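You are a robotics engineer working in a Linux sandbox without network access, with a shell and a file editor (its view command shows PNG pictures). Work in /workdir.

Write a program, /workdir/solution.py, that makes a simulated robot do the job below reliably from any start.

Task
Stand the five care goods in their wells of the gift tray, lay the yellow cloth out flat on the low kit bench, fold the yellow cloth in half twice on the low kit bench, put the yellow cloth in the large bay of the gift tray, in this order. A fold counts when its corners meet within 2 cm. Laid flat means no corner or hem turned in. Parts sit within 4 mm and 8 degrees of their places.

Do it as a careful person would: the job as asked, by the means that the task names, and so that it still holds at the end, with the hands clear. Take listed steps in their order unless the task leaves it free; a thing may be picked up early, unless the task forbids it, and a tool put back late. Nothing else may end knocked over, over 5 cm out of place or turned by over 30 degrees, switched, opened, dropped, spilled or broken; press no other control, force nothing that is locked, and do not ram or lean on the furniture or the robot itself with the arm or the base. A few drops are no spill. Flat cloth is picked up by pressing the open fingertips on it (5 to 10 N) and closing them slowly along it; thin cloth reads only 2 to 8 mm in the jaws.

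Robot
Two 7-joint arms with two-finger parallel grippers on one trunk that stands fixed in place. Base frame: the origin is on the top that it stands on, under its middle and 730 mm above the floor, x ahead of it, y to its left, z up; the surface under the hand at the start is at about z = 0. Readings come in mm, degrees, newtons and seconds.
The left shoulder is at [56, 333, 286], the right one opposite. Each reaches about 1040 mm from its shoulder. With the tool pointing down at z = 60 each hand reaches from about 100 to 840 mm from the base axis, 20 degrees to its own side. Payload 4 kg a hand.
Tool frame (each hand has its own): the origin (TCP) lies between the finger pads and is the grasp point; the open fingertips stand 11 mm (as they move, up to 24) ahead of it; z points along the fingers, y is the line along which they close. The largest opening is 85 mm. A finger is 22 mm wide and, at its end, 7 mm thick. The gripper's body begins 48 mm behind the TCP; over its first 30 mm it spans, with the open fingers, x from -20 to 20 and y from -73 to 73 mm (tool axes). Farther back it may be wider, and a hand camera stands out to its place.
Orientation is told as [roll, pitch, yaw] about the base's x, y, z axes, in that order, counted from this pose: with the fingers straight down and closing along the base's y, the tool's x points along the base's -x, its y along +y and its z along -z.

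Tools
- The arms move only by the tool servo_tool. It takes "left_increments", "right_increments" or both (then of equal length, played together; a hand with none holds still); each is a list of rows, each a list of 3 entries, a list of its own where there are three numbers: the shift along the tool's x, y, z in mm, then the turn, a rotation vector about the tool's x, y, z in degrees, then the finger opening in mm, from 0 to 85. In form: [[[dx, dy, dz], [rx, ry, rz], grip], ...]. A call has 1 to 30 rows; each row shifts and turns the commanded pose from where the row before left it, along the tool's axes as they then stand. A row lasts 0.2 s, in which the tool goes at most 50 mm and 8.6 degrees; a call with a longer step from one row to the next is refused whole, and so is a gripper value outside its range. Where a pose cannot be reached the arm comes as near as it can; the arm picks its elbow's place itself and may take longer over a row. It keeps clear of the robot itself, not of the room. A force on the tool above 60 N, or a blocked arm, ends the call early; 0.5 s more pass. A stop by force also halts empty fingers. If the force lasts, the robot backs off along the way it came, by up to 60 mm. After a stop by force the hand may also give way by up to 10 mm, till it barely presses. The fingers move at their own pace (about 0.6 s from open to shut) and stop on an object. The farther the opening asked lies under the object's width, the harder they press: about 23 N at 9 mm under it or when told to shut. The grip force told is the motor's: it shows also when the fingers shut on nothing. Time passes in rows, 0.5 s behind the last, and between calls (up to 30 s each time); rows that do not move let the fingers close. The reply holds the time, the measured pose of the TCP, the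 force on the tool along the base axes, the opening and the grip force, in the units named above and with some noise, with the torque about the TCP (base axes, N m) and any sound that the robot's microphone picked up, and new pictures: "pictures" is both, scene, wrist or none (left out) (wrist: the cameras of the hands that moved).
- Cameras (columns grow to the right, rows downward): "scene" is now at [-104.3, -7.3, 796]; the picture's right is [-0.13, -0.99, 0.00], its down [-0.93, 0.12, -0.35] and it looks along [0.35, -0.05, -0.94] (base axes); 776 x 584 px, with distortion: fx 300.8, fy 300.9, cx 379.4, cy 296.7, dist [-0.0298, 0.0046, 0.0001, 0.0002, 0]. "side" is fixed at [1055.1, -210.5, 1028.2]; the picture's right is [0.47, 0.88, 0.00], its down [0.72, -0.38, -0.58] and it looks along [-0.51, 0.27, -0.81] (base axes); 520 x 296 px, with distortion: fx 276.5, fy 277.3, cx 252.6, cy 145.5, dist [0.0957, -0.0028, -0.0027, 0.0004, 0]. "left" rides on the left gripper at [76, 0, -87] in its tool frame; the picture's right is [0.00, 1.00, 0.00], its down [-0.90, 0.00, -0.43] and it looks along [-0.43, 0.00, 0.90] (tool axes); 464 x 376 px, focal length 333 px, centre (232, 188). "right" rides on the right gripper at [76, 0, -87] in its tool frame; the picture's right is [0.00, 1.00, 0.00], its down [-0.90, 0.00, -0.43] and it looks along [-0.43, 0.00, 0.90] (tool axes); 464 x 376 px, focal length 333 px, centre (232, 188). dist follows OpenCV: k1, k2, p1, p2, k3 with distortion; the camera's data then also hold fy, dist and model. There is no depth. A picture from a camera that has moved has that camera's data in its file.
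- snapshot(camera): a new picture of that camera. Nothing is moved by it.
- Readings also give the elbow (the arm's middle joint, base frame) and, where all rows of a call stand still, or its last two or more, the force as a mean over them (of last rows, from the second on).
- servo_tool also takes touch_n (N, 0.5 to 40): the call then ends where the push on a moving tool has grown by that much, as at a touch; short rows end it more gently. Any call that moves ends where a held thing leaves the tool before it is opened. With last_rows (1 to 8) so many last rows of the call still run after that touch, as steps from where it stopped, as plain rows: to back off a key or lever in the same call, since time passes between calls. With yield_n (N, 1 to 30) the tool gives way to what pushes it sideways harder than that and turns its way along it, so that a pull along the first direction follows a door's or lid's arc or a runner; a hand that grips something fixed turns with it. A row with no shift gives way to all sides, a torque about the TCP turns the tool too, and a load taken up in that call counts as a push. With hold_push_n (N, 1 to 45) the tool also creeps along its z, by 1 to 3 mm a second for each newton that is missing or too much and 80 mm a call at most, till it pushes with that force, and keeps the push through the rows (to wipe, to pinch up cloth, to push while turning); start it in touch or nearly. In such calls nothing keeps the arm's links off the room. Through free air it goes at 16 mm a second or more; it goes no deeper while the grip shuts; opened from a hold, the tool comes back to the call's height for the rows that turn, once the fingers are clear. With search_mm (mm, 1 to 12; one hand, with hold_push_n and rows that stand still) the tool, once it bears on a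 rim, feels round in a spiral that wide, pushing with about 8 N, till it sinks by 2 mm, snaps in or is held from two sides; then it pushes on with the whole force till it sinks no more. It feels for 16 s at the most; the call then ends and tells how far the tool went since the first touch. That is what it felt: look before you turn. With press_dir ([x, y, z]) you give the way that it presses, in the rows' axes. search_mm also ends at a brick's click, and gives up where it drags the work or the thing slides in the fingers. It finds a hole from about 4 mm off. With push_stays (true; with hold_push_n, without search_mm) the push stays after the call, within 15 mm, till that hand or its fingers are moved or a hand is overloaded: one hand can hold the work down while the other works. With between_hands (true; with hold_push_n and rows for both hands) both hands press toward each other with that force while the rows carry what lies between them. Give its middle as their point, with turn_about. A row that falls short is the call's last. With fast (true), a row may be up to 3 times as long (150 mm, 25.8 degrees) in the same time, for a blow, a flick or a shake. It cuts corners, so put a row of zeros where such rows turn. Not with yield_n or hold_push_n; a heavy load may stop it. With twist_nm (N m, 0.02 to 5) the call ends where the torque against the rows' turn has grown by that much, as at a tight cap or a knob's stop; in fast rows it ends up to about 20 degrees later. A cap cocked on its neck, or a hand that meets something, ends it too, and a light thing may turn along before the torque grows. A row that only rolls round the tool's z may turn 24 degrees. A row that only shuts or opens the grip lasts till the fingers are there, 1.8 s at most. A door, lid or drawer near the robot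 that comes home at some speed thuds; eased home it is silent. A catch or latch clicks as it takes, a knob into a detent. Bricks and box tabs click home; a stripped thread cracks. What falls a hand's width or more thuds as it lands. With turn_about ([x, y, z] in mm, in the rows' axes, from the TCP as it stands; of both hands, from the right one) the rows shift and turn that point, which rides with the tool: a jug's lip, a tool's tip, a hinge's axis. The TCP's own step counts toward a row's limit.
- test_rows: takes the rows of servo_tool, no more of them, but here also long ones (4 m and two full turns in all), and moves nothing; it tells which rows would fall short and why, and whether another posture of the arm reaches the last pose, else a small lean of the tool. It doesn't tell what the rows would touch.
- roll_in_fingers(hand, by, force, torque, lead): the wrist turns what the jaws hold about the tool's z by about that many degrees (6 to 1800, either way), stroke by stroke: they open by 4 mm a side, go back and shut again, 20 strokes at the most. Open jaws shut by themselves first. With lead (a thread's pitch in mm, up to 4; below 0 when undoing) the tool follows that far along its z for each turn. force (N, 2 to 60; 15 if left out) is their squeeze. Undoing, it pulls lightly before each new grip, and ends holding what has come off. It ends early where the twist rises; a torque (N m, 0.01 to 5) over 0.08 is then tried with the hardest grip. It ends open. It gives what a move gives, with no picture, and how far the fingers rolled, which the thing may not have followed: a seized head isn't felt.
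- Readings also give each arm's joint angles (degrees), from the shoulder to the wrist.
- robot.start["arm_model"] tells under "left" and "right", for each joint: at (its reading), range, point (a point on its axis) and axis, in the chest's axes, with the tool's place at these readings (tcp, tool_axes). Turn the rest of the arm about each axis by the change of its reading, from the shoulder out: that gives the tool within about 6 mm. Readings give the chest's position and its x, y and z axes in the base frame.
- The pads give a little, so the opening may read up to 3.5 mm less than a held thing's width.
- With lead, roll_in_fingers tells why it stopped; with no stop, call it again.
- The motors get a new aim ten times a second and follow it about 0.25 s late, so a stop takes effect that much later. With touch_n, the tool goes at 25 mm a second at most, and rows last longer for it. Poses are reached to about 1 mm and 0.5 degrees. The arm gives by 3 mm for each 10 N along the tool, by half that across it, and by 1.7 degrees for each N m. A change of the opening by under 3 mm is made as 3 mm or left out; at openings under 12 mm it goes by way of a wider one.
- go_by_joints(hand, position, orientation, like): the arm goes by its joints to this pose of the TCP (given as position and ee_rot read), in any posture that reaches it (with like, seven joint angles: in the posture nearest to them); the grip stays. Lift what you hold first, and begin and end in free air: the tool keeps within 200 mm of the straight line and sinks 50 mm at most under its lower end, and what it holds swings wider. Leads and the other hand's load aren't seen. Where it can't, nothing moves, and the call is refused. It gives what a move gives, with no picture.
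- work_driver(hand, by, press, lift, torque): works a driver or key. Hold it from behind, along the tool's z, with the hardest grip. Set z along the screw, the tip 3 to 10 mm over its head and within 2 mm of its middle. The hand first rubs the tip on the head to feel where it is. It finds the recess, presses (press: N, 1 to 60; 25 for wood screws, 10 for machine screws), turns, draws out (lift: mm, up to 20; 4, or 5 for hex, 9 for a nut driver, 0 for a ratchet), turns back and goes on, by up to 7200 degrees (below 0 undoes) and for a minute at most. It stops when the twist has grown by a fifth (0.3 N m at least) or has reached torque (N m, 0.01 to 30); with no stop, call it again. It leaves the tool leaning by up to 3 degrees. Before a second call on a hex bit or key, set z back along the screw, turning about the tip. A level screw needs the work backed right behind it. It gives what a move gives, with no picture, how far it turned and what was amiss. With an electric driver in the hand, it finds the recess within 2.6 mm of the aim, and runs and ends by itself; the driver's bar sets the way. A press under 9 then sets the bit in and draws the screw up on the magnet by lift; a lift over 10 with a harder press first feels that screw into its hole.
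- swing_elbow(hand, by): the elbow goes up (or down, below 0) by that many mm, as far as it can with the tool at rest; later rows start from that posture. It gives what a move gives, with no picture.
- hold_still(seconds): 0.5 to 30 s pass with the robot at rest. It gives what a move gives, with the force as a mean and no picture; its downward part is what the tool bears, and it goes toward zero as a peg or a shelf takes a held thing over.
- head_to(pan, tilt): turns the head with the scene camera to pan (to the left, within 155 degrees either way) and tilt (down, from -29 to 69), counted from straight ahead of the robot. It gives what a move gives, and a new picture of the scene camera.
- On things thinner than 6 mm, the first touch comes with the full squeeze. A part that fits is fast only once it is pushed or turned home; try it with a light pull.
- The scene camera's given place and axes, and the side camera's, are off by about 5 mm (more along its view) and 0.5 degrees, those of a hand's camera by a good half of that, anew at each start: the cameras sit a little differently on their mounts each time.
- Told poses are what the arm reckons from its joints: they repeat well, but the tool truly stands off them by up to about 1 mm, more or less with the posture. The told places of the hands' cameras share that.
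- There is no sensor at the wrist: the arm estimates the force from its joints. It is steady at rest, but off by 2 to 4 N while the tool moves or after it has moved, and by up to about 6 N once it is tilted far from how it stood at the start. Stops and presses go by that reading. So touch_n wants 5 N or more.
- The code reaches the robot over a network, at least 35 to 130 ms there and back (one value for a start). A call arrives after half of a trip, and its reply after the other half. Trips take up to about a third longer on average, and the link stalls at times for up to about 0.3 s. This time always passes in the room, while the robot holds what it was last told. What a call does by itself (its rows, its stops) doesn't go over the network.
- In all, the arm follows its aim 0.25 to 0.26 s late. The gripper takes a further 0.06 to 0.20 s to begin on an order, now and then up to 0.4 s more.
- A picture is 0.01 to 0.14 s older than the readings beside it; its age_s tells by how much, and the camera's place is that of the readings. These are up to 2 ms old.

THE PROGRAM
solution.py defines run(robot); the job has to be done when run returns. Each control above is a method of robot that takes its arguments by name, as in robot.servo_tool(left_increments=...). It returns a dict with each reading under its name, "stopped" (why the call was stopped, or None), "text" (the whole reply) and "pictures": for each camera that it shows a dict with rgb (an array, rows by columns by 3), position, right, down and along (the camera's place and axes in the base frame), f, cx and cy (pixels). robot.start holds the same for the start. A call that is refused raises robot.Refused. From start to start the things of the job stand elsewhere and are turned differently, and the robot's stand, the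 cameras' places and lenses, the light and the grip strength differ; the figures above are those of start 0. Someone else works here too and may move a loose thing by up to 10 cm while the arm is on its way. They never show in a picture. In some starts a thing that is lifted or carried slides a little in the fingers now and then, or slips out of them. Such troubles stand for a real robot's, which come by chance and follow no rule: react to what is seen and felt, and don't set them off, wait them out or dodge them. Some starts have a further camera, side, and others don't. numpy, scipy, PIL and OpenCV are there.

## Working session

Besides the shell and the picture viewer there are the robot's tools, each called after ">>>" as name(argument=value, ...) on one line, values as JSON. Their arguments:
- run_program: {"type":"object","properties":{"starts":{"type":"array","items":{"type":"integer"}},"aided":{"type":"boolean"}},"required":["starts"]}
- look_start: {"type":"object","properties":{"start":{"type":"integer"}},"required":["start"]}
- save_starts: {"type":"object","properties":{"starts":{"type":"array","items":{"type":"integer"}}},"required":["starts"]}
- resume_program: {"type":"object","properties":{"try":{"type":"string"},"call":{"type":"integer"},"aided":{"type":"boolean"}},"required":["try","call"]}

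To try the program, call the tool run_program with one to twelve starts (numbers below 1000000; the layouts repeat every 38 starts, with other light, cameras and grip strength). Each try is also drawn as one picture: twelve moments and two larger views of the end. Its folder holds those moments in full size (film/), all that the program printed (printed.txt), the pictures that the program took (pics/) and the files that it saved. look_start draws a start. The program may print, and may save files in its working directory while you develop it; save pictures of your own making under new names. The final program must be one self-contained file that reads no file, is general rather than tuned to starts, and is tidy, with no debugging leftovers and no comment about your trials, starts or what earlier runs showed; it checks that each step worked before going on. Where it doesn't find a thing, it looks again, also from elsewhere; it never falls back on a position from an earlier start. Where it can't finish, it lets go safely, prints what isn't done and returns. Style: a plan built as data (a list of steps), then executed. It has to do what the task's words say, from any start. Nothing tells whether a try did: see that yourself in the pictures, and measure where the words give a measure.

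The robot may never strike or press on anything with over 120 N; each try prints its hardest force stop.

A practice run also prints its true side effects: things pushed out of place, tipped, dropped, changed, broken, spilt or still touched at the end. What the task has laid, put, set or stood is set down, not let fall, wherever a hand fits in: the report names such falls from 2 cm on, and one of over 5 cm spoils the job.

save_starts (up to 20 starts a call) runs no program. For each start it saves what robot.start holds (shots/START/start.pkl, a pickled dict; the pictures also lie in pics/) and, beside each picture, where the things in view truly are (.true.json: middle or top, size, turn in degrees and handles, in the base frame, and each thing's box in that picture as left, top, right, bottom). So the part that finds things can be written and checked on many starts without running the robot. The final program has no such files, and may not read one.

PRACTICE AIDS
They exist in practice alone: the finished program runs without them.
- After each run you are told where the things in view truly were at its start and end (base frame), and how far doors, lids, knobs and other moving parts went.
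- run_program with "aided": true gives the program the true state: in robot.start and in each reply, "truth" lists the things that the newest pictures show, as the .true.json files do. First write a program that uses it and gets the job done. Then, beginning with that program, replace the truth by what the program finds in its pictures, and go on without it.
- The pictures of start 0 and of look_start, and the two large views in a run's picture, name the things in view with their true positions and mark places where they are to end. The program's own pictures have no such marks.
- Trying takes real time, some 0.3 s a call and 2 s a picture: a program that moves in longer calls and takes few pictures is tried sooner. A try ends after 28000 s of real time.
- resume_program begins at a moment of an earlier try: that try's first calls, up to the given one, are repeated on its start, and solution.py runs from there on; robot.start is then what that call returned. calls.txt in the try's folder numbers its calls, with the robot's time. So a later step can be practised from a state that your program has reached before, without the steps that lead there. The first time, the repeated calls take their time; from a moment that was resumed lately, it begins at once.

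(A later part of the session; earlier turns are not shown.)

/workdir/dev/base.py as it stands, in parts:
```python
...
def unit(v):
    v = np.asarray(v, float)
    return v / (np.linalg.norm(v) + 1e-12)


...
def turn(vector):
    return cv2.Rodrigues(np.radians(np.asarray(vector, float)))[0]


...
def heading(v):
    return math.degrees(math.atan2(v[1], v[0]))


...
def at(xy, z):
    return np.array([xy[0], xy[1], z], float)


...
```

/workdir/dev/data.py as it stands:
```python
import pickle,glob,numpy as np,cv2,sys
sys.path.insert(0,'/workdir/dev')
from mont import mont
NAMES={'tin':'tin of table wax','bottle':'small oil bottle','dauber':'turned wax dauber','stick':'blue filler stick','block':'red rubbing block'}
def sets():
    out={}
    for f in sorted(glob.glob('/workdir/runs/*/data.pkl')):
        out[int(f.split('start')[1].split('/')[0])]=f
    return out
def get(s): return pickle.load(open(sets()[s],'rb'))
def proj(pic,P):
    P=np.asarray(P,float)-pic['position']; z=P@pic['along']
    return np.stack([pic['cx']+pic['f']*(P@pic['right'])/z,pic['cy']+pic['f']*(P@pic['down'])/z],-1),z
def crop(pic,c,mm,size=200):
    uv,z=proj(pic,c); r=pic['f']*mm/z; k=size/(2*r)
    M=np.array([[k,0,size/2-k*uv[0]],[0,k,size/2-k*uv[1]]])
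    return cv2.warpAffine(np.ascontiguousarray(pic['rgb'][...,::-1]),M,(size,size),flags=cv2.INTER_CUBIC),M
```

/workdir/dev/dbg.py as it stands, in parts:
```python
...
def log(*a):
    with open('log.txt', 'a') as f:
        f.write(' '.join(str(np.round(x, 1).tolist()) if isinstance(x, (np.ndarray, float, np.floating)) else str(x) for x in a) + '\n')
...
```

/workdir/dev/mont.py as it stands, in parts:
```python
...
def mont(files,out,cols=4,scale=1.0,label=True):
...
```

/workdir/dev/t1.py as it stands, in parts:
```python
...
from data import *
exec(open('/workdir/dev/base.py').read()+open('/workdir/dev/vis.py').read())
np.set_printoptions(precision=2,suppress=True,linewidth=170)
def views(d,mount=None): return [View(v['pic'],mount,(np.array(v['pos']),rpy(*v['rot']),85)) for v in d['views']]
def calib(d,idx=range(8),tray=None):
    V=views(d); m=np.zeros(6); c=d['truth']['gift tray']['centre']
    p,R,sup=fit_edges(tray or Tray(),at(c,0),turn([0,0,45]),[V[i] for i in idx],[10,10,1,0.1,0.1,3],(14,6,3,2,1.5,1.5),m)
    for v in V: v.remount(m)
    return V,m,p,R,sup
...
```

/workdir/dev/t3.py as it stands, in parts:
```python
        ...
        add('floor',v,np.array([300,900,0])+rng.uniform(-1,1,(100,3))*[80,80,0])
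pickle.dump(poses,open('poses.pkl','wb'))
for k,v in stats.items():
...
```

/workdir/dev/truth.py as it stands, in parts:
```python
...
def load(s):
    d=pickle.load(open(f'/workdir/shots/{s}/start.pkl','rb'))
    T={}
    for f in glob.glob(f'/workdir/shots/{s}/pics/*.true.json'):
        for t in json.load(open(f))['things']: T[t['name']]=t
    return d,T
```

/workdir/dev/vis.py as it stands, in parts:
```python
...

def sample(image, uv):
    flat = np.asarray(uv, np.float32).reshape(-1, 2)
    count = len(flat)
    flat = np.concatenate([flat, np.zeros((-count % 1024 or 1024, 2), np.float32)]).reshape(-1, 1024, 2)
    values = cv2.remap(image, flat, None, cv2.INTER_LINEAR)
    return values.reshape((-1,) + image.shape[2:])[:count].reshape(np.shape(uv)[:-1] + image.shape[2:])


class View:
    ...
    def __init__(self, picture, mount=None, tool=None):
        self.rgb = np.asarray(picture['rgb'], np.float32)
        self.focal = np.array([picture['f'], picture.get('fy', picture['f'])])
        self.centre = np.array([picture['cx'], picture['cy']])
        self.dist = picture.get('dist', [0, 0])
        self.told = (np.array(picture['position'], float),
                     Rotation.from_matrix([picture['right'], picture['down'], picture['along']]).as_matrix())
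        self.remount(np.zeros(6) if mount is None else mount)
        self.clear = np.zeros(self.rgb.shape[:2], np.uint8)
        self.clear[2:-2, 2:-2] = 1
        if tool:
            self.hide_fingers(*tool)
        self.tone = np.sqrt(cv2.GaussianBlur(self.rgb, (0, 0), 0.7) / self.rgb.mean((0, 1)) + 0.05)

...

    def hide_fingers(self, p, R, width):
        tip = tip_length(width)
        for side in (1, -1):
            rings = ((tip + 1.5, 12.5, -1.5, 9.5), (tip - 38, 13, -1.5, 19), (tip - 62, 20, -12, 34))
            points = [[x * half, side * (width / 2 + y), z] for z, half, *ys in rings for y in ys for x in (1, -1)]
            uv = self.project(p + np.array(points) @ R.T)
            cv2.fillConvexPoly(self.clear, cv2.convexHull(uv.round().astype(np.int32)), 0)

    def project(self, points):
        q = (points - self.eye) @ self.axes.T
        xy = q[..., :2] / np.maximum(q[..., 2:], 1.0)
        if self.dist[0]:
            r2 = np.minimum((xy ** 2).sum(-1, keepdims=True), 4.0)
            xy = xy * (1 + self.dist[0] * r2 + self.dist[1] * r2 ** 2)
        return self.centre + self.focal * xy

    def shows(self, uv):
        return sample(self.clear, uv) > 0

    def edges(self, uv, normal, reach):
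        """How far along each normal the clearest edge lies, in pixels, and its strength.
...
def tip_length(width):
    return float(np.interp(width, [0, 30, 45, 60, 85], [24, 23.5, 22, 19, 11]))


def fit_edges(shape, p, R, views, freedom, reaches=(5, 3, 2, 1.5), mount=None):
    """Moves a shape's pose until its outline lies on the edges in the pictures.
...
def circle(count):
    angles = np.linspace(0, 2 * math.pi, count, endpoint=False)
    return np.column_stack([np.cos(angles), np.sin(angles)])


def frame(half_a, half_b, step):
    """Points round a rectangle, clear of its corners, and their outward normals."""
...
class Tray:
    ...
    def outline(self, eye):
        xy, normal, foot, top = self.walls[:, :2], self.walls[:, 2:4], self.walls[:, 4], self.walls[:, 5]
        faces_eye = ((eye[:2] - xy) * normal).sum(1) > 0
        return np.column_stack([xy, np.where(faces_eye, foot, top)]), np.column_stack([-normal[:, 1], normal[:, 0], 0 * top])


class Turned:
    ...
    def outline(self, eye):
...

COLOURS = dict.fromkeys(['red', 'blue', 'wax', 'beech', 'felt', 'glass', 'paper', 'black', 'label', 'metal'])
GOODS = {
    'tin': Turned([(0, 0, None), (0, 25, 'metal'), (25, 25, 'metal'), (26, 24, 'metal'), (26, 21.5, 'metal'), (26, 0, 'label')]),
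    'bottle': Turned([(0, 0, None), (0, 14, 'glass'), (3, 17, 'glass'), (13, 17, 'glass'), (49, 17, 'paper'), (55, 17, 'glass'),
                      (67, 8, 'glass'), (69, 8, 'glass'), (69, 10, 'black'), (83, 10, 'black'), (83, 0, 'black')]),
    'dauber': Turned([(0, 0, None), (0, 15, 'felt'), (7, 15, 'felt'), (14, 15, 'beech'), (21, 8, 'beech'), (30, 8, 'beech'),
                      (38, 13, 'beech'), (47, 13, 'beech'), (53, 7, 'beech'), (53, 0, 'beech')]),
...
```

```bash
cd /workdir/dev && cat > t4.py <<'E'
from t1 import *
for s in sets():
    d=get(s); V=views(d); o=[]
    for v in V:
        c=np.log(cv2.GaussianBlur(v.rgb,(0,0),2)+4); f=np.zeros(v.clear.shape,'u1')
        cv2.fillConvexPoly(f,np.array([[92,262],[98,290],[45,360],[10,345]]),1); f|=f[:,::-1]
        q=c[f>0]; fa,fb=np.median(q[:,0]-q[:,1]),np.median(q[:,1]-q[:,2])
        q=c[(v.clear>0)&(c[...,1]>np.percentile(c[...,1],50))]; ab=np.column_stack([q[:,0]-q[:,1],q[:,1]-q[:,2]]); m=np.array([fa+.1,fb+.2])
        for r in (.08,.05,.03,.03): k=np.linalg.norm(ab-m,axis=1)<r; m=np.median(ab[k],0) if k.any() else m
        o.append([fa,fb,m[0]-fa,m[1]-fb])
    o=(100*np.array(o)).round().astype(int); print(s,o[0,:2],o[:,2],o[:,3])
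E
python3 t4.py
```

```text
0 [10 10] [ 4  4  3  5  6 10 10 10  8  5  7  5  9] [12 12 10 12  9 20 20 20 22 11 19 11 13]
12 [15 18] [ 4  3  5  3 10 10 10 10 14  4  2  6  7] [17 10 17 18 20 20 20 20 16 20 15 20 22]
13 [8 8] [ 4  5  4  3 10  6 10  3  8  4  4 10  8] [11 14 12 11 20 13 12 11 23 11 12 13 15]
17 [11 17] [ 4  4  4  4  3  5 10  5  9  5  3  9 10] [10 11  9 23 21 17 20 19 21 11 21 20 22]
18 [24 16] [ 2  3  4  7  4 10 10 10  4  8  5  7  8] [11 12 10 12 20 20 20 20 17 22 15 22 13]
25 [12 13] [ 3  3  3  4 10 13 10 12  7  8  4 10  4] [11 12 11 18 20 24 20 21 21 14 11 12 11]
30 [10 10] [ 3  4  3  3 10  4  0  1  3  3  3  1  4] [12 15 14 11 20 14  8 11 10 14 12 12 12]
34 [13 10] [ 3  3  2  5  4  3 10  1  3  3  1  7  5] [11 15 14 12  9 15 20  9 20 13 15 12 23]
36 [ 8 13] [ 9  4  6  4 10 10 10  5  7 10  6  7  8] [12 11 18 19 20 20 20  9 20 13 16 21 22]
7 [11  8] [ 3  4  4  3 10  5  8  2  4  4  4  8  9] [12 14 13 11 20 13 11 11 12 12 12 13 17]
8 [13 14] [ 3  6  4  3 10  5  2 10  3  4  4  5  5] [11 15 14 11 20 15  9 20 20 13 14 14 12]
```

```bash
cd /workdir/dev && python3 - <<'E'
s=open('vis.py').read()
s=s.replace("COLOURS = dict.fromkeys(['red', 'blue', 'wax', 'beech', 'felt', 'glass', 'paper', 'black', 'label', 'metal'])\n","")
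s=s.replace("""def sample(image, uv):""","""# Colours against the bench's: log brightness, log red/green, log green/blue; their spreads; how common they are.
COLOURS = {
    'red': ((-0.75, 0.56, 0.03), (0.35, 0.12, 0.07), 1), 'blue': ((-0.75, -0.43, -0.48), (0.35, 0.11, 0.09), 1),
    'wax': ((-0.22, 0.15, 0.21), (0.22, 0.04, 0.055), 1), 'beech': ((0.0, 0.065, 0.03), (0.22, 0.03, 0.04), 1),
    'felt': ((-0.1, -0.075, -0.125), (0.3, 0.025, 0.03), 0.3), 'glass': ((-1.15, 0.37, 0.24), (0.25, 0.12, 0.13), 1),
    'paper': ((0.1, -0.085, -0.11), (0.22, 0.025, 0.03), 1), 'black': ((-1.15, -0.09, -0.17), (0.35, 0.04, 0.05), 1),
    'label': ((0.22, -0.015, 0.29), (0.15, 0.03, 0.055), 1), 'metal': ((-0.3, -0.11, -0.15), (0.45, 0.04, 0.05), 0.5),
    'cloth': ((-0.15, 0.06, 0.5), (0.3, 0.045, 0.1), 6), 'rim': ((-0.35, 0.26, 0.15), (0.25, 0.05, 0.055), 3),
    'bench': ((-0.05, 0.0, 0.0), (0.25, 0.022, 0.035), 25), 'bay': ((0.12, -0.04, -0.025), (0.2, 0.02, 0.03), 6),
    'board': ((-0.15, -0.185, -0.185), (0.25, 0.025, 0.03), 10), 'insert': ((-0.8, 0.12, -0.03), (0.25, 0.04, 0.05), 2),
    'floor': ((-1.0, 0.17, 0.08), (0.3, 0.06, 0.07), 10), 'other': ((-0.5, 0.05, 0.05), (0.8, 0.3, 0.3), 4)}


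def sample(image, uv):""")
s=s.replace("""        if tool:
            self.hide_fingers(*tool)
""","""        self.fingers = self.finger_mask(*tool) if tool else 0 * self.clear
        self.clear[self.fingers > 0] = 0
""")
s=s.replace("""    def hide_fingers(self, p, R, width):
        tip = tip_length(width)
""","""    def finger_mask(self, p, R, width):
        tip, mask = tip_length(width), 0 * self.clear
""")
s=s.replace("rings = ((tip + 1.5, 12.5, -1.5, 9.5), (tip - 38, 13, -1.5, 19), (tip - 62, 20, -12, 34))","rings = ((tip + 1.5, 12.5, -1.5, 9), (tip - 38, 13, -1.5, 13), (tip - 62, 16, -4, 26))")
s=s.replace("""            cv2.fillConvexPoly(self.clear, cv2.convexHull(uv.round().astype(np.int32)), 0)
""","""            cv2.fillConvexPoly(mask, cv2.convexHull(uv.round().astype(np.int32)), 1)
        return mask

    @functools.cached_property
    def tint(self):
        \"\"\"Brightness and two colour ratios of each pixel, against those of the bench.\"\"\"
        c = np.log(cv2.GaussianBlur(self.rgb, (0, 0), 0.9) + 4)
        tint = np.dstack([c[..., 1], c[..., 0] - c[..., 1], c[..., 1] - c[..., 2]])
        seen, grey = tint[self.clear > 0], tint[cv2.erode(self.fingers, np.ones((17, 17))) > 0]
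        bench = np.array([np.percentile(seen[:, 0], 75), 0.14, 0.22])
        if len(grey) > 500:
            bench[1:] = np.median(grey[grey[:, 0] <= np.median(grey[:, 0]), 1:], 0) + [0.04, 0.125]
        seen = seen[seen[:, 0] > bench[0] - 0.45]
        for radius in (0.08, 0.06, 0.04, 0.04):
            alike = seen[np.linalg.norm(seen[:, 1:] - bench[1:], axis=1) < radius]
            if len(alike) > 0.04 * self.clear.size:
                bench = np.median(alike, 0)
        return tint - bench.astype(np.float32)

    @functools.cached_property
    def colours(self):
        \"\"\"The chance of each of the known colours at each pixel.\"\"\"
        odds = [np.float32(share / np.prod(spread)) * (1 + (((self.tint - np.float32(mean)) / np.float32(spread)) ** 2).sum(-1) / 8) ** -5.5
                for mean, spread, share in COLOURS.values()]
        return np.array(odds) / sum(odds)

    def colour(self, name):
        return self.colours[list(COLOURS).index(name)] * self.clear
""")
open('vis.py','w').write(s)
s=open('base.py').read()
open('base.py','w').write('import functools\n'+s)
E
cat > t5.py <<'E'
from t1 import *
PAL=dict(red=(0,0,255),blue=(255,0,0),wax=(0,140,255),beech=(255,0,255),felt=(255,255,0),glass=(0,60,120),paper=(255,255,255),black=(0,0,0),label=(0,255,255),metal=(180,255,180),cloth=(0,170,170),rim=(80,110,200),bench=(130,130,130),bay=(150,150,150),board=(140,110,90),insert=(70,50,70),floor=(50,50,50),other=(0,200,0))
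def paint(v): return (np.einsum('khw,kc->hwc',v.colours,np.array([PAL[k] for k in COLOURS],float))*(v.clear[...,None]*.7+.3)).astype('u1')
if __name__=='__main__':
    ims=[]
    for s,i in ((0,0),(18,2),(18,10),(30,1),(34,3),(36,10),(17,0),(17,10),(12,8),(13,12),(25,11),(7,1)):
        ims.append(paint(views(get(s))[i]))
    mont(ims,'a.png',4,0.85)
E
python3 t5.py
```

```text
(no output)
```

View /workdir/dev/a.png

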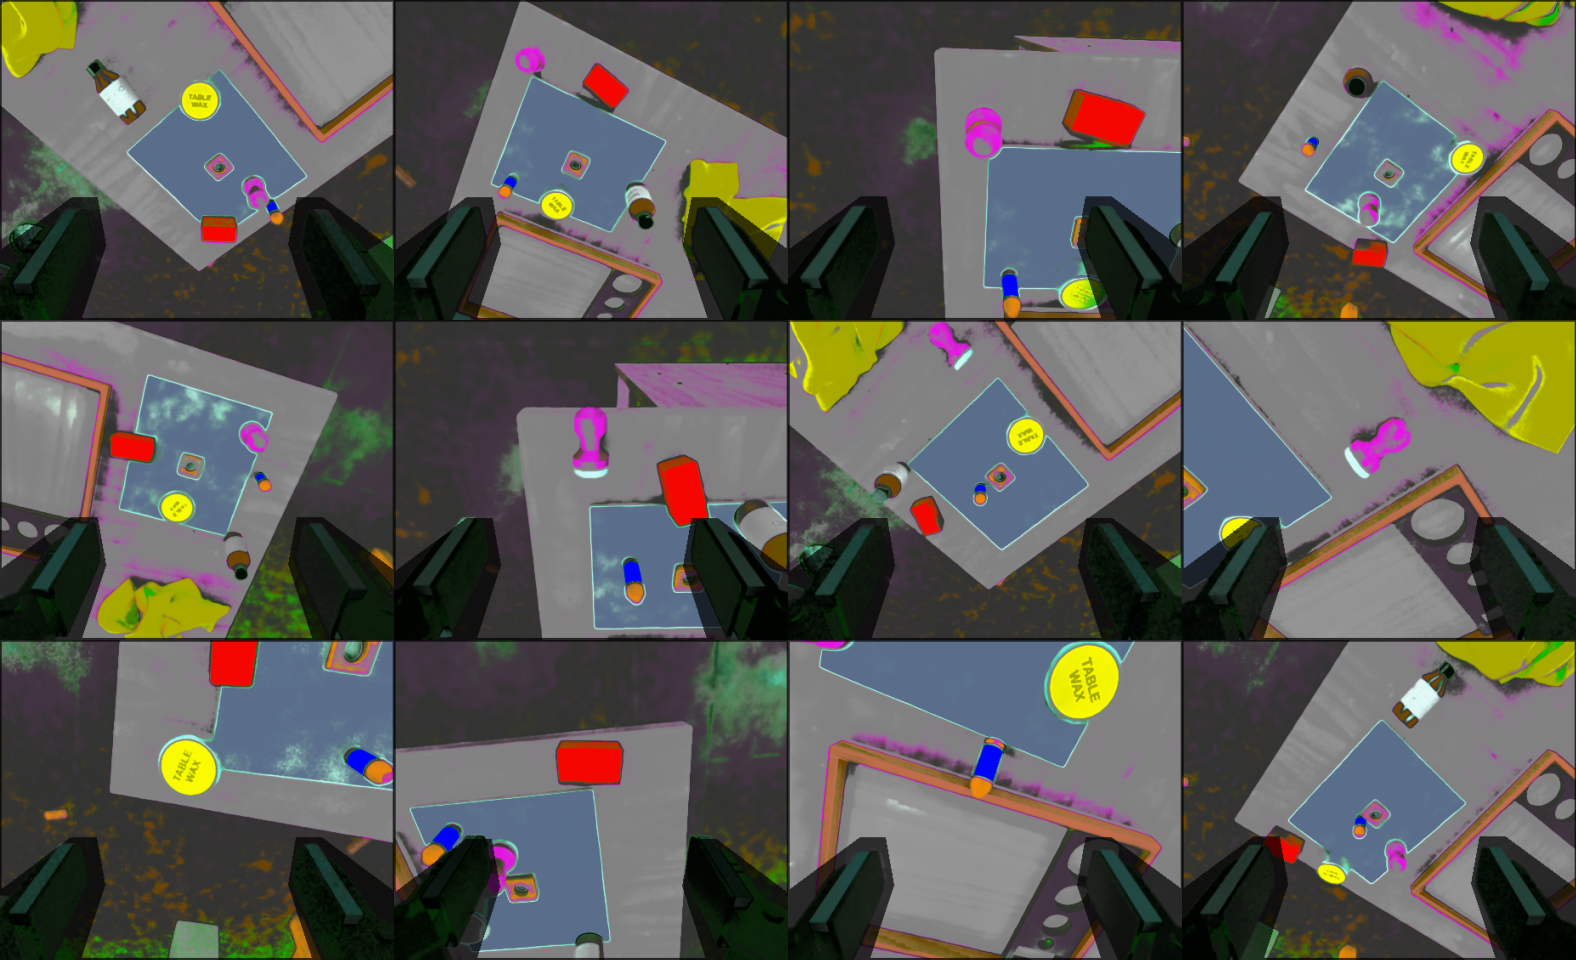

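```bash
cd /workdir
cd dev && cat > find.py <<'E'


# ---------------------------------------------------------------- finding the goods

MARK = {'tin': ['label'], 'bottle': ['glass', 'paper'], 'dauber': ['beech'], 'stick': ['blue'], 'block': ['red']}


def colour_match(shape, p, R, views):
    """For many poses at once: the share of the visible skin that shows the colour it should."""
    points, normals, colours = shape.skin
    doubtful = np.where(colours == list(COLOURS).index('metal'), 0.1, 1.0).astype(np.float32)
    spots = (p[:, None] + points @ R.transpose(0, 2, 1)).astype(np.float32)
    total, shown = np.zeros(len(p)), np.zeros(len(p))
    for view in views:
        rows, columns = view.clear.shape
        uv = np.rint(view.project(spots)).astype(int)
        u, v = uv[..., 0].clip(0, columns - 1), uv[..., 1].clip(0, rows - 1)
        toward = np.einsum('nji,nj->ni', R, view.eye - p)
        facing = np.maximum(toward @ normals.T / np.linalg.norm(toward, axis=1, keepdims=True), 0) * doubtful
        facing /= facing.sum(1, keepdims=True)
        total += (facing * view.clear[v, u] * view.colours[colours, v, u]).sum(1)
        shown += (facing * view.clear[v, u]).sum(1)
    return total / (shown + 0.15 * len(views))


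def likely_places(name, views, middle, radius, count):
    """Places on the bench round middle where the pictures agree on the thing's colours."""
    ticks = np.arange(-radius, radius + 1, 5.0)
    grid = np.stack(np.meshgrid(ticks + middle[0], ticks + middle[1], [10, 22, 34, 46], indexing='ij'), -1)
    total, shown = 0, 0
    for view in views:
        uv = view.project(grid)
        blur = 0.35 * GOODS[name].radius * view.focal[0] / np.linalg.norm(view.eye - at(middle, 20))
        mark = np.prod([cv2.GaussianBlur(view.colour(c), (0, 0), blur * len(MARK[name])) for c in MARK[name]], 0)
        total = total + view.shows(uv) * np.sqrt(sample(mark, uv))
        shown = shown + view.shows(uv)
    heat, places = (total / (shown + 0.3 * len(views))).max(-1), []
    while len(places) < count and heat.max() > 0.08:
        places.append(grid[np.unravel_index(heat.argmax(), heat.shape)][0, :2])
        heat[np.linalg.norm(grid[:, :, 0, :2] - places[-1], axis=-1) < 25 + GOODS[name].height / 4] = 0
    return places


def search_pose(shape, place, views):
    """The best poses by colour near a place: one each for standing, leaning and lying."""
    rng, count = np.random.default_rng(0), 500
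    found = []
    for low, high in ((0, 12), (12, 65), (85, 95)):
        pose = np.column_stack([rng.normal(place, 0.18 * shape.height, (count, 2)), rng.choice([0.0, 0, 9, 9, 18], count),
                                rng.uniform(low, high, count), rng.uniform(0, 360, (count, 2))])
        for spread in (1, 0.6, 0.35, 0.2, 0):
            pose[:, 2], pose[:, 3] = pose[:, 2].clip(0, 45), pose[:, 3].clip(low - 1, high)
            if not shape.round and high > 20:
                pose[:, 5] = 90 * np.rint(pose[:, 5] / 90)
            R = Rotation.from_euler('ZYZ', pose[:, [4, 3, 5]], degrees=True).as_matrix()
            p = np.column_stack([pose[:, :2], pose[:, 2] - (R[:, 2] @ shape.hull.T).min(1)])
            order = np.argsort(-colour_match(shape, p, R, views))
            pose = np.repeat(pose[order[:15]], 10, 0)
            pose[np.arange(150) % 10 > 0] += spread * rng.normal(0, [4, 4, 4, 8, 15, 15], (135, 6))
        found.append((p[order[0]], R[order[0]]))
    return found


def refine(shape, p, R, views, freedom=(4, 4, 4, 10, 10, 10), reaches=(4, 3, 2, 1.5)):
    """Fits a pose to the edges. Returns how good it is (0 to 1), and the pose."""
    p, R, support = fit_edges(shape, p, R, views, freedom, reaches)
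    sunk = max(0.0, -(p[2] + (shape.hull @ R[2]).min()) - 2)
    return support * math.sqrt(colour_match(shape, p[None], R[None], views)[0]) / (1 + sunk / 10), p, R


def settle_block(best, views):
    """Tells the block's sides from its top by their width, and its foot by the pale felt."""
    shape, (_, p, R) = GOODS['block'], best
    quality, p, R = max(best, refine(shape, p, R @ turn([0, 90, 0]), views), key=lambda fit: fit[0])
    ring, normals = frame(12.5, 24.5, 4)
    redness = []
    for end in (-1, 1):
        points, values = p + np.column_stack([ring, np.full(len(ring), 13.0 * end)]) @ R.T, []
        for view in views:
            uv = view.project(points)
            seen = view.shows(uv) & (normals @ (unit(view.eye - p) @ R)[:2] > 0.5)
            values += list(sample(view.tint, uv[seen]) @ [0.3, 1, 1])
        redness.append(np.mean(values) if len(values) > 5 else np.nan)
    upside_down = R[2, 2] < 0 if abs(R[2, 2]) > 0.6 else redness[1] < redness[0]
    return quality, p, R @ turn([0, 180, 0]) if upside_down else R


def locate(name, views, middle, radius):
    """The best fit of one of the goods within radius of middle, as (quality, place, orientation)."""
    shape = GOODS[name]
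    guesses = [pose for place in likely_places(name, views, middle, radius, 4) for pose in search_pose(shape, place, views)]
    if not guesses:
        return 0.0, None, None
    match = colour_match(shape, *map(np.array, zip(*guesses)), views)
    fits = [refine(shape, p, R, views) for (p, R), m in zip(guesses, match) if m >= 0.5 * match.max()]
    best = max(fits, key=lambda fit: fit[0])
    best = refine(shape, *best[1:], views)
    return best if shape.round else settle_block(best, views)
E
sed -i "s#+open('/workdir/dev/vis.py').read())#+open('/workdir/dev/vis.py').read()+open('/workdir/dev/find.py').read())#" t1.py
cat > t6.py <<'E'
from t1 import *
import time
def one(s):
    d=get(s); V,m,tp,tR,_=calib(d); out=[]; t0=time.process_time()
    for k,sh in GOODS.items():
        t=d['truth'][NAMES[k]]; q,p,R=locate(k,V[:4],tp[:2]+[135,210],260)
        if p is None: out.append(f'{k} NONE'); continue
        e=p-t['centre']; tl=math.degrees(math.acos(R[2,2])); bad=np.abs(e).max()>2 or abs(tl-t['tilt'])>5
        out.append(f"{k[:3]} q{q:.2f} {np.abs(e).max():.1f} {tl:.0f}/{t['tilt']}"+(f' az{heading(R[:,2]):.0f}' if k=='block' and t['tilt']>60 else '')+(f' BAD{e.round()}' if bad else ''))
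    return f'{s} '+' | '.join(out)+f' {time.process_time()-t0:.0f}s'
if __name__=='__main__':
    from multiprocessing import Pool
    for l in Pool(2).map(one,[int(a) for a in sys.argv[1:]] or list(sets())): print(l)
E
OMP_NUM_THREADS=1 OPENBLAS_NUM_THREADS=1 python3 t6.py
```

```text
0 tin q0.51 0.9 2/0 | bot q0.49 1.1 94/90 | dau q0.45 0.2 1/0 | sti q0.54 0.6 1/0 | blo q0.73 0.5 1/0 2s
12 tin q0.48 0.8 13/15 | bot q0.26 3.4 92/90 BAD[ 1. -1. -3.] | dau q0.43 0.7 0/0 | sti q0.50 0.2 1/0 | blo q0.70 1.1 1/0 2s
13 tin q0.38 0.5 4/0 | bottle NONE | dau q0.47 1.0 0/0 | sti q0.52 0.8 1/0 | blo q0.70 0.4 89/90 az129 2s
17 tin q0.42 1.3 4/0 | bottle NONE | dau q0.50 2.4 93/93 BAD[-0. -2. -0.] | sti q0.48 1.5 0/0 | blo q0.45 9.4 18/90 az125 BAD[ 2. -1.  9.] 2s
18 tin q0.41 1.6 3/0 | bot q0.43 0.7 0/0 | dau q0.38 7.8 1/0 BAD[-1. -0.  8.] | sti q0.56 0.7 0/0 | blo q0.68 0.3 89/90 az32 2s
25 tin q0.51 1.3 5/0 | bot q0.49 0.4 0/0 | dau q0.43 0.2 0/0 | sti q0.68 0.6 50/52 | blo q0.74 0.6 10/12 2s
30 tin q0.59 1.1 2/0 | bottle NONE | dau q0.38 1.0 0/0 | sti q0.53 0.5 0/0 | blo q0.73 0.3 90/90 az163 2s
34 tin q0.44 2.3 3/0 BAD[-1.  1. -2.] | bottle NONE | dau q0.39 0.7 0/0 | sti q0.47 0.8 1/0 | blo q0.70 0.8 1/0 2s
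36 tin q0.50 1.3 2/0 | bottle NONE | dau q0.44 0.6 93/93 | sti q0.53 1.0 0/0 | blo q0.70 1.7 10/11 2s
7 tin q0.57 0.3 17/20 | bot q0.41 1.8 95/90 | dau q0.44 0.8 0/0 | sti q0.49 0.4 1/0 | blo q0.70 0.2 90/90 az140 3s
8 tin q0.57 0.9 3/0 | bot q0.44 0.8 0/0 | dau q0.37 1.3 0/0 | sti q0.56 1.9 91/90 | blo q0.60 2.6 10/13 BAD[ 1.  1. -3.] 2s
```

```bash
cd /workdir/dev
cat > t7.py <<'E'
from t1 import *
poses=pickle.load(open('poses.pkl','rb')); C={}
for s in sets():
    d=get(s); C[s]=(d,calib(d)[0])
ims=[]
for k in ('tin','bottle','dauber','stick'):
    sh=GOODS[k]; rows=[]
    for s,(d,V) in C.items():
        tags=[x['tag'] for x in d['views']]; t=d['truth'][NAMES[k]]; p,R=poses[s,k]
        vs=V[:4]+V[8:]
        if t['tilt']==0:
            z=round((t['centre'][2]-sh.height/2)/9)*9+sh.height/2
            p,R,sup=fit_edges(sh,at(p,z),np.eye(3),vs,[2,2,.01,.01,.01,.01],(3,2,1.5))
        else: p,R,sup=fit_edges(sh,p,R,vs,[2,2,2,5,5,5],(3,2,1.5))
        for v in vs:
            pts,tan=sh.outline((v.eye-p)@R); P=p+pts@R.T; uv=v.project(P); al=v.project(P+.1*tan@R.T)-uv; n=al[:,::-1]*[1,-1]; n/=np.linalg.norm(n,axis=1,keepdims=True)
            rad=pts*[1,1,0]; r=np.linalg.norm(rad,axis=1); rad/=r[:,None]
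            kr=((v.project(P+rad@R.T)-uv)*n).sum(1); kz=((v.project(P+R[:,2])-uv)*n).sum(1); shf,st=v.edges(uv,n,2.5)
            ok=v.shows(uv)
            rows.append(np.column_stack([pts[:,2]+sh.height/2,r,kr,kz,shf,st,abs(tan[:,2])>1e-6])[ok])
        if s in (0,30,12,17) and k in('tin','bottle'):
            v=V[tags.index(NAMES[k])]; pts,_=sh.outline((v.eye-p)@R); uv=v.project(p+pts@R.T); c=v.project(p); K=3.5 if k=='tin' else 2.5
            M=np.array([[K,0,190-K*c[0]],[0,K,190-K*c[1]]]); im=cv2.warpAffine(v.rgb[...,::-1].astype('u1'),M,(380,380),flags=cv2.INTER_CUBIC)
            for q in uv*K+M[:,2]: cv2.circle(im,tuple(q.round().astype(int).tolist()),1,(0,255,0),-1)
            ims.append(im)
    r=np.vstack(rows); print(k)
    for z,rr in zip(sh.heights+sh.height/2,sh.radii):
        q=r[(abs(r[:,0]-z)<.01)&(abs(r[:,1]-rr)<.01)&(r[:,6]==0)]
        if len(q)<30: continue
        A=q[:,2:4]; w0=np.clip(q[:,5]/.04,0,1); w=w0
        for i in range(6): c=np.linalg.solve(A.T*w@A+np.eye(2)*3,A.T@(w*q[:,4])); w=w0/(1+((q[:,4]-A@c)/.6)**2)**2
        print('  z',z,'r',rr,'n',len(q),'dr,dz',c,'fit',w.mean().round(2),'str',np.median(q[:,5]).round(3))
    q=r[r[:,6]==1]; print('  sides',[(int(z),float(np.median((q[:,4]/q[:,2])[(q[:,0]>=z)&(q[:,0]<z+6)]).round(1))) for z in range(0,int(sh.height),6) if ((q[:,0]>=z)&(q[:,0]<z+6)).sum()>20])
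mont(ims,'a.png',4,1)
E
python3 t7.py
```

```text
tin
  z 0.0 r 25.0 n 2483 dr,dz [-0.72 -0.01] fit 0.43 str 0.052
  z 25.0 r 25.0 n 2625 dr,dz [-0.49 -0.16] fit 0.29 str 0.145
  z 26.0 r 24.0 n 154 dr,dz [-0.03 -0.17] fit 0.29 str 0.16
  z 26.0 r 21.5 n 4487 dr,dz [ 0.44 -0.14] fit 0.42 str 0.171
  sides [(0, -0.6), (6, -0.7), (12, -0.6), (18, -0.6)]
bottle
  z 0.0 r 14.0 n 270 dr,dz [ 0.52 -0.18] fit 0.43 str 0.229
  z 3.0 r 17.0 n 1372 dr,dz [-0.2  -1.02] fit 0.39 str 0.109
  z 13.0 r 17.0 n 1614 dr,dz [-0.03  1.2 ] fit 0.43 str 0.148
  z 49.0 r 17.0 n 1427 dr,dz [-0.2   0.95] fit 0.45 str 0.285
  z 55.0 r 17.0 n 919 dr,dz [-0.45  0.13] fit 0.44 str 0.148
  z 67.0 r 8.0 n 36 dr,dz [0.2  0.13] fit 0.24 str 0.131
  z 69.0 r 8.0 n 338 dr,dz [ 1.26 -0.32] fit 0.3 str 0.117
  z 69.0 r 10.0 n 786 dr,dz [0.33 0.3 ] fit 0.46 str 0.115
  z 83.0 r 10.0 n 899 dr,dz [-0.07 -0.51] fit 0.46 str 0.179
  sides [(0, -0.4), (6, -0.4), (12, -0.0), (18, 0.1), (24, 0.1), (30, -0.1), (36, -0.5), (42, -0.3), (48, -0.3), (54, -0.8), (60, -0.3), (66, -0.1), (72, 0.0), (78, 0.1)]
dauber
  z 0.0 r 15.0 n 1661 dr,dz [-0.33  0.2 ] fit 0.42 str 0.097
  z 7.0 r 15.0 n 1638 dr,dz [-0.01  0.09] fit 0.62 str 0.113
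  z 14.0 r 15.0 n 874 dr,dz [ 0.18 -0.09] fit 0.56 str 0.108
  z 21.0 r 8.0 n 135 dr,dz [-0.07  0.21] fit 0.37 str 0.056
  z 30.0 r 8.0 n 175 dr,dz [ 0.68 -0.37] fit 0.21 str 0.058
  z 38.0 r 13.0 n 1004 dr,dz [ 0.15 -1.26] fit 0.51 str 0.083
  z 47.0 r 13.0 n 1251 dr,dz [ 0.11 -0.16] fit 0.59 str 0.113
  z 53.0 r 7.0 n 132 dr,dz [ 0.22 -0.02] fit 0.48 str 0.15
  sides [(0, 0.0), (6, 0.2), (12, 0.2), (18, 0.0), (24, -0.0), (30, 0.8), (36, 0.3), (42, 0.2), (48, 0.2)]
stick
  z 0.0 r 8.0 n 1061 dr,dz [-0.7  -0.26] fit 0.35 str 0.143
  z 6.0 r 8.0 n 1046 dr,dz [-0.18  0.29] fit 0.59 str 0.186
  z 34.0 r 8.0 n 1012 dr,dz [ 0.21 -0.44] fit 0.56 str 0.227
  z 38.0 r 8.0 n 586 dr,dz [0.03 0.72] fit 0.56 str 0.168
  z 47.0 r 4.0 n 287 dr,dz [-0.08 -0.03] fit 0.52 str 0.111
  sides [(0, -0.3), (6, -0.1), (12, -0.0), (18, -0.1), (24, -0.0), (30, 0.1), (36, 0.2), (42, 0.4)]
```

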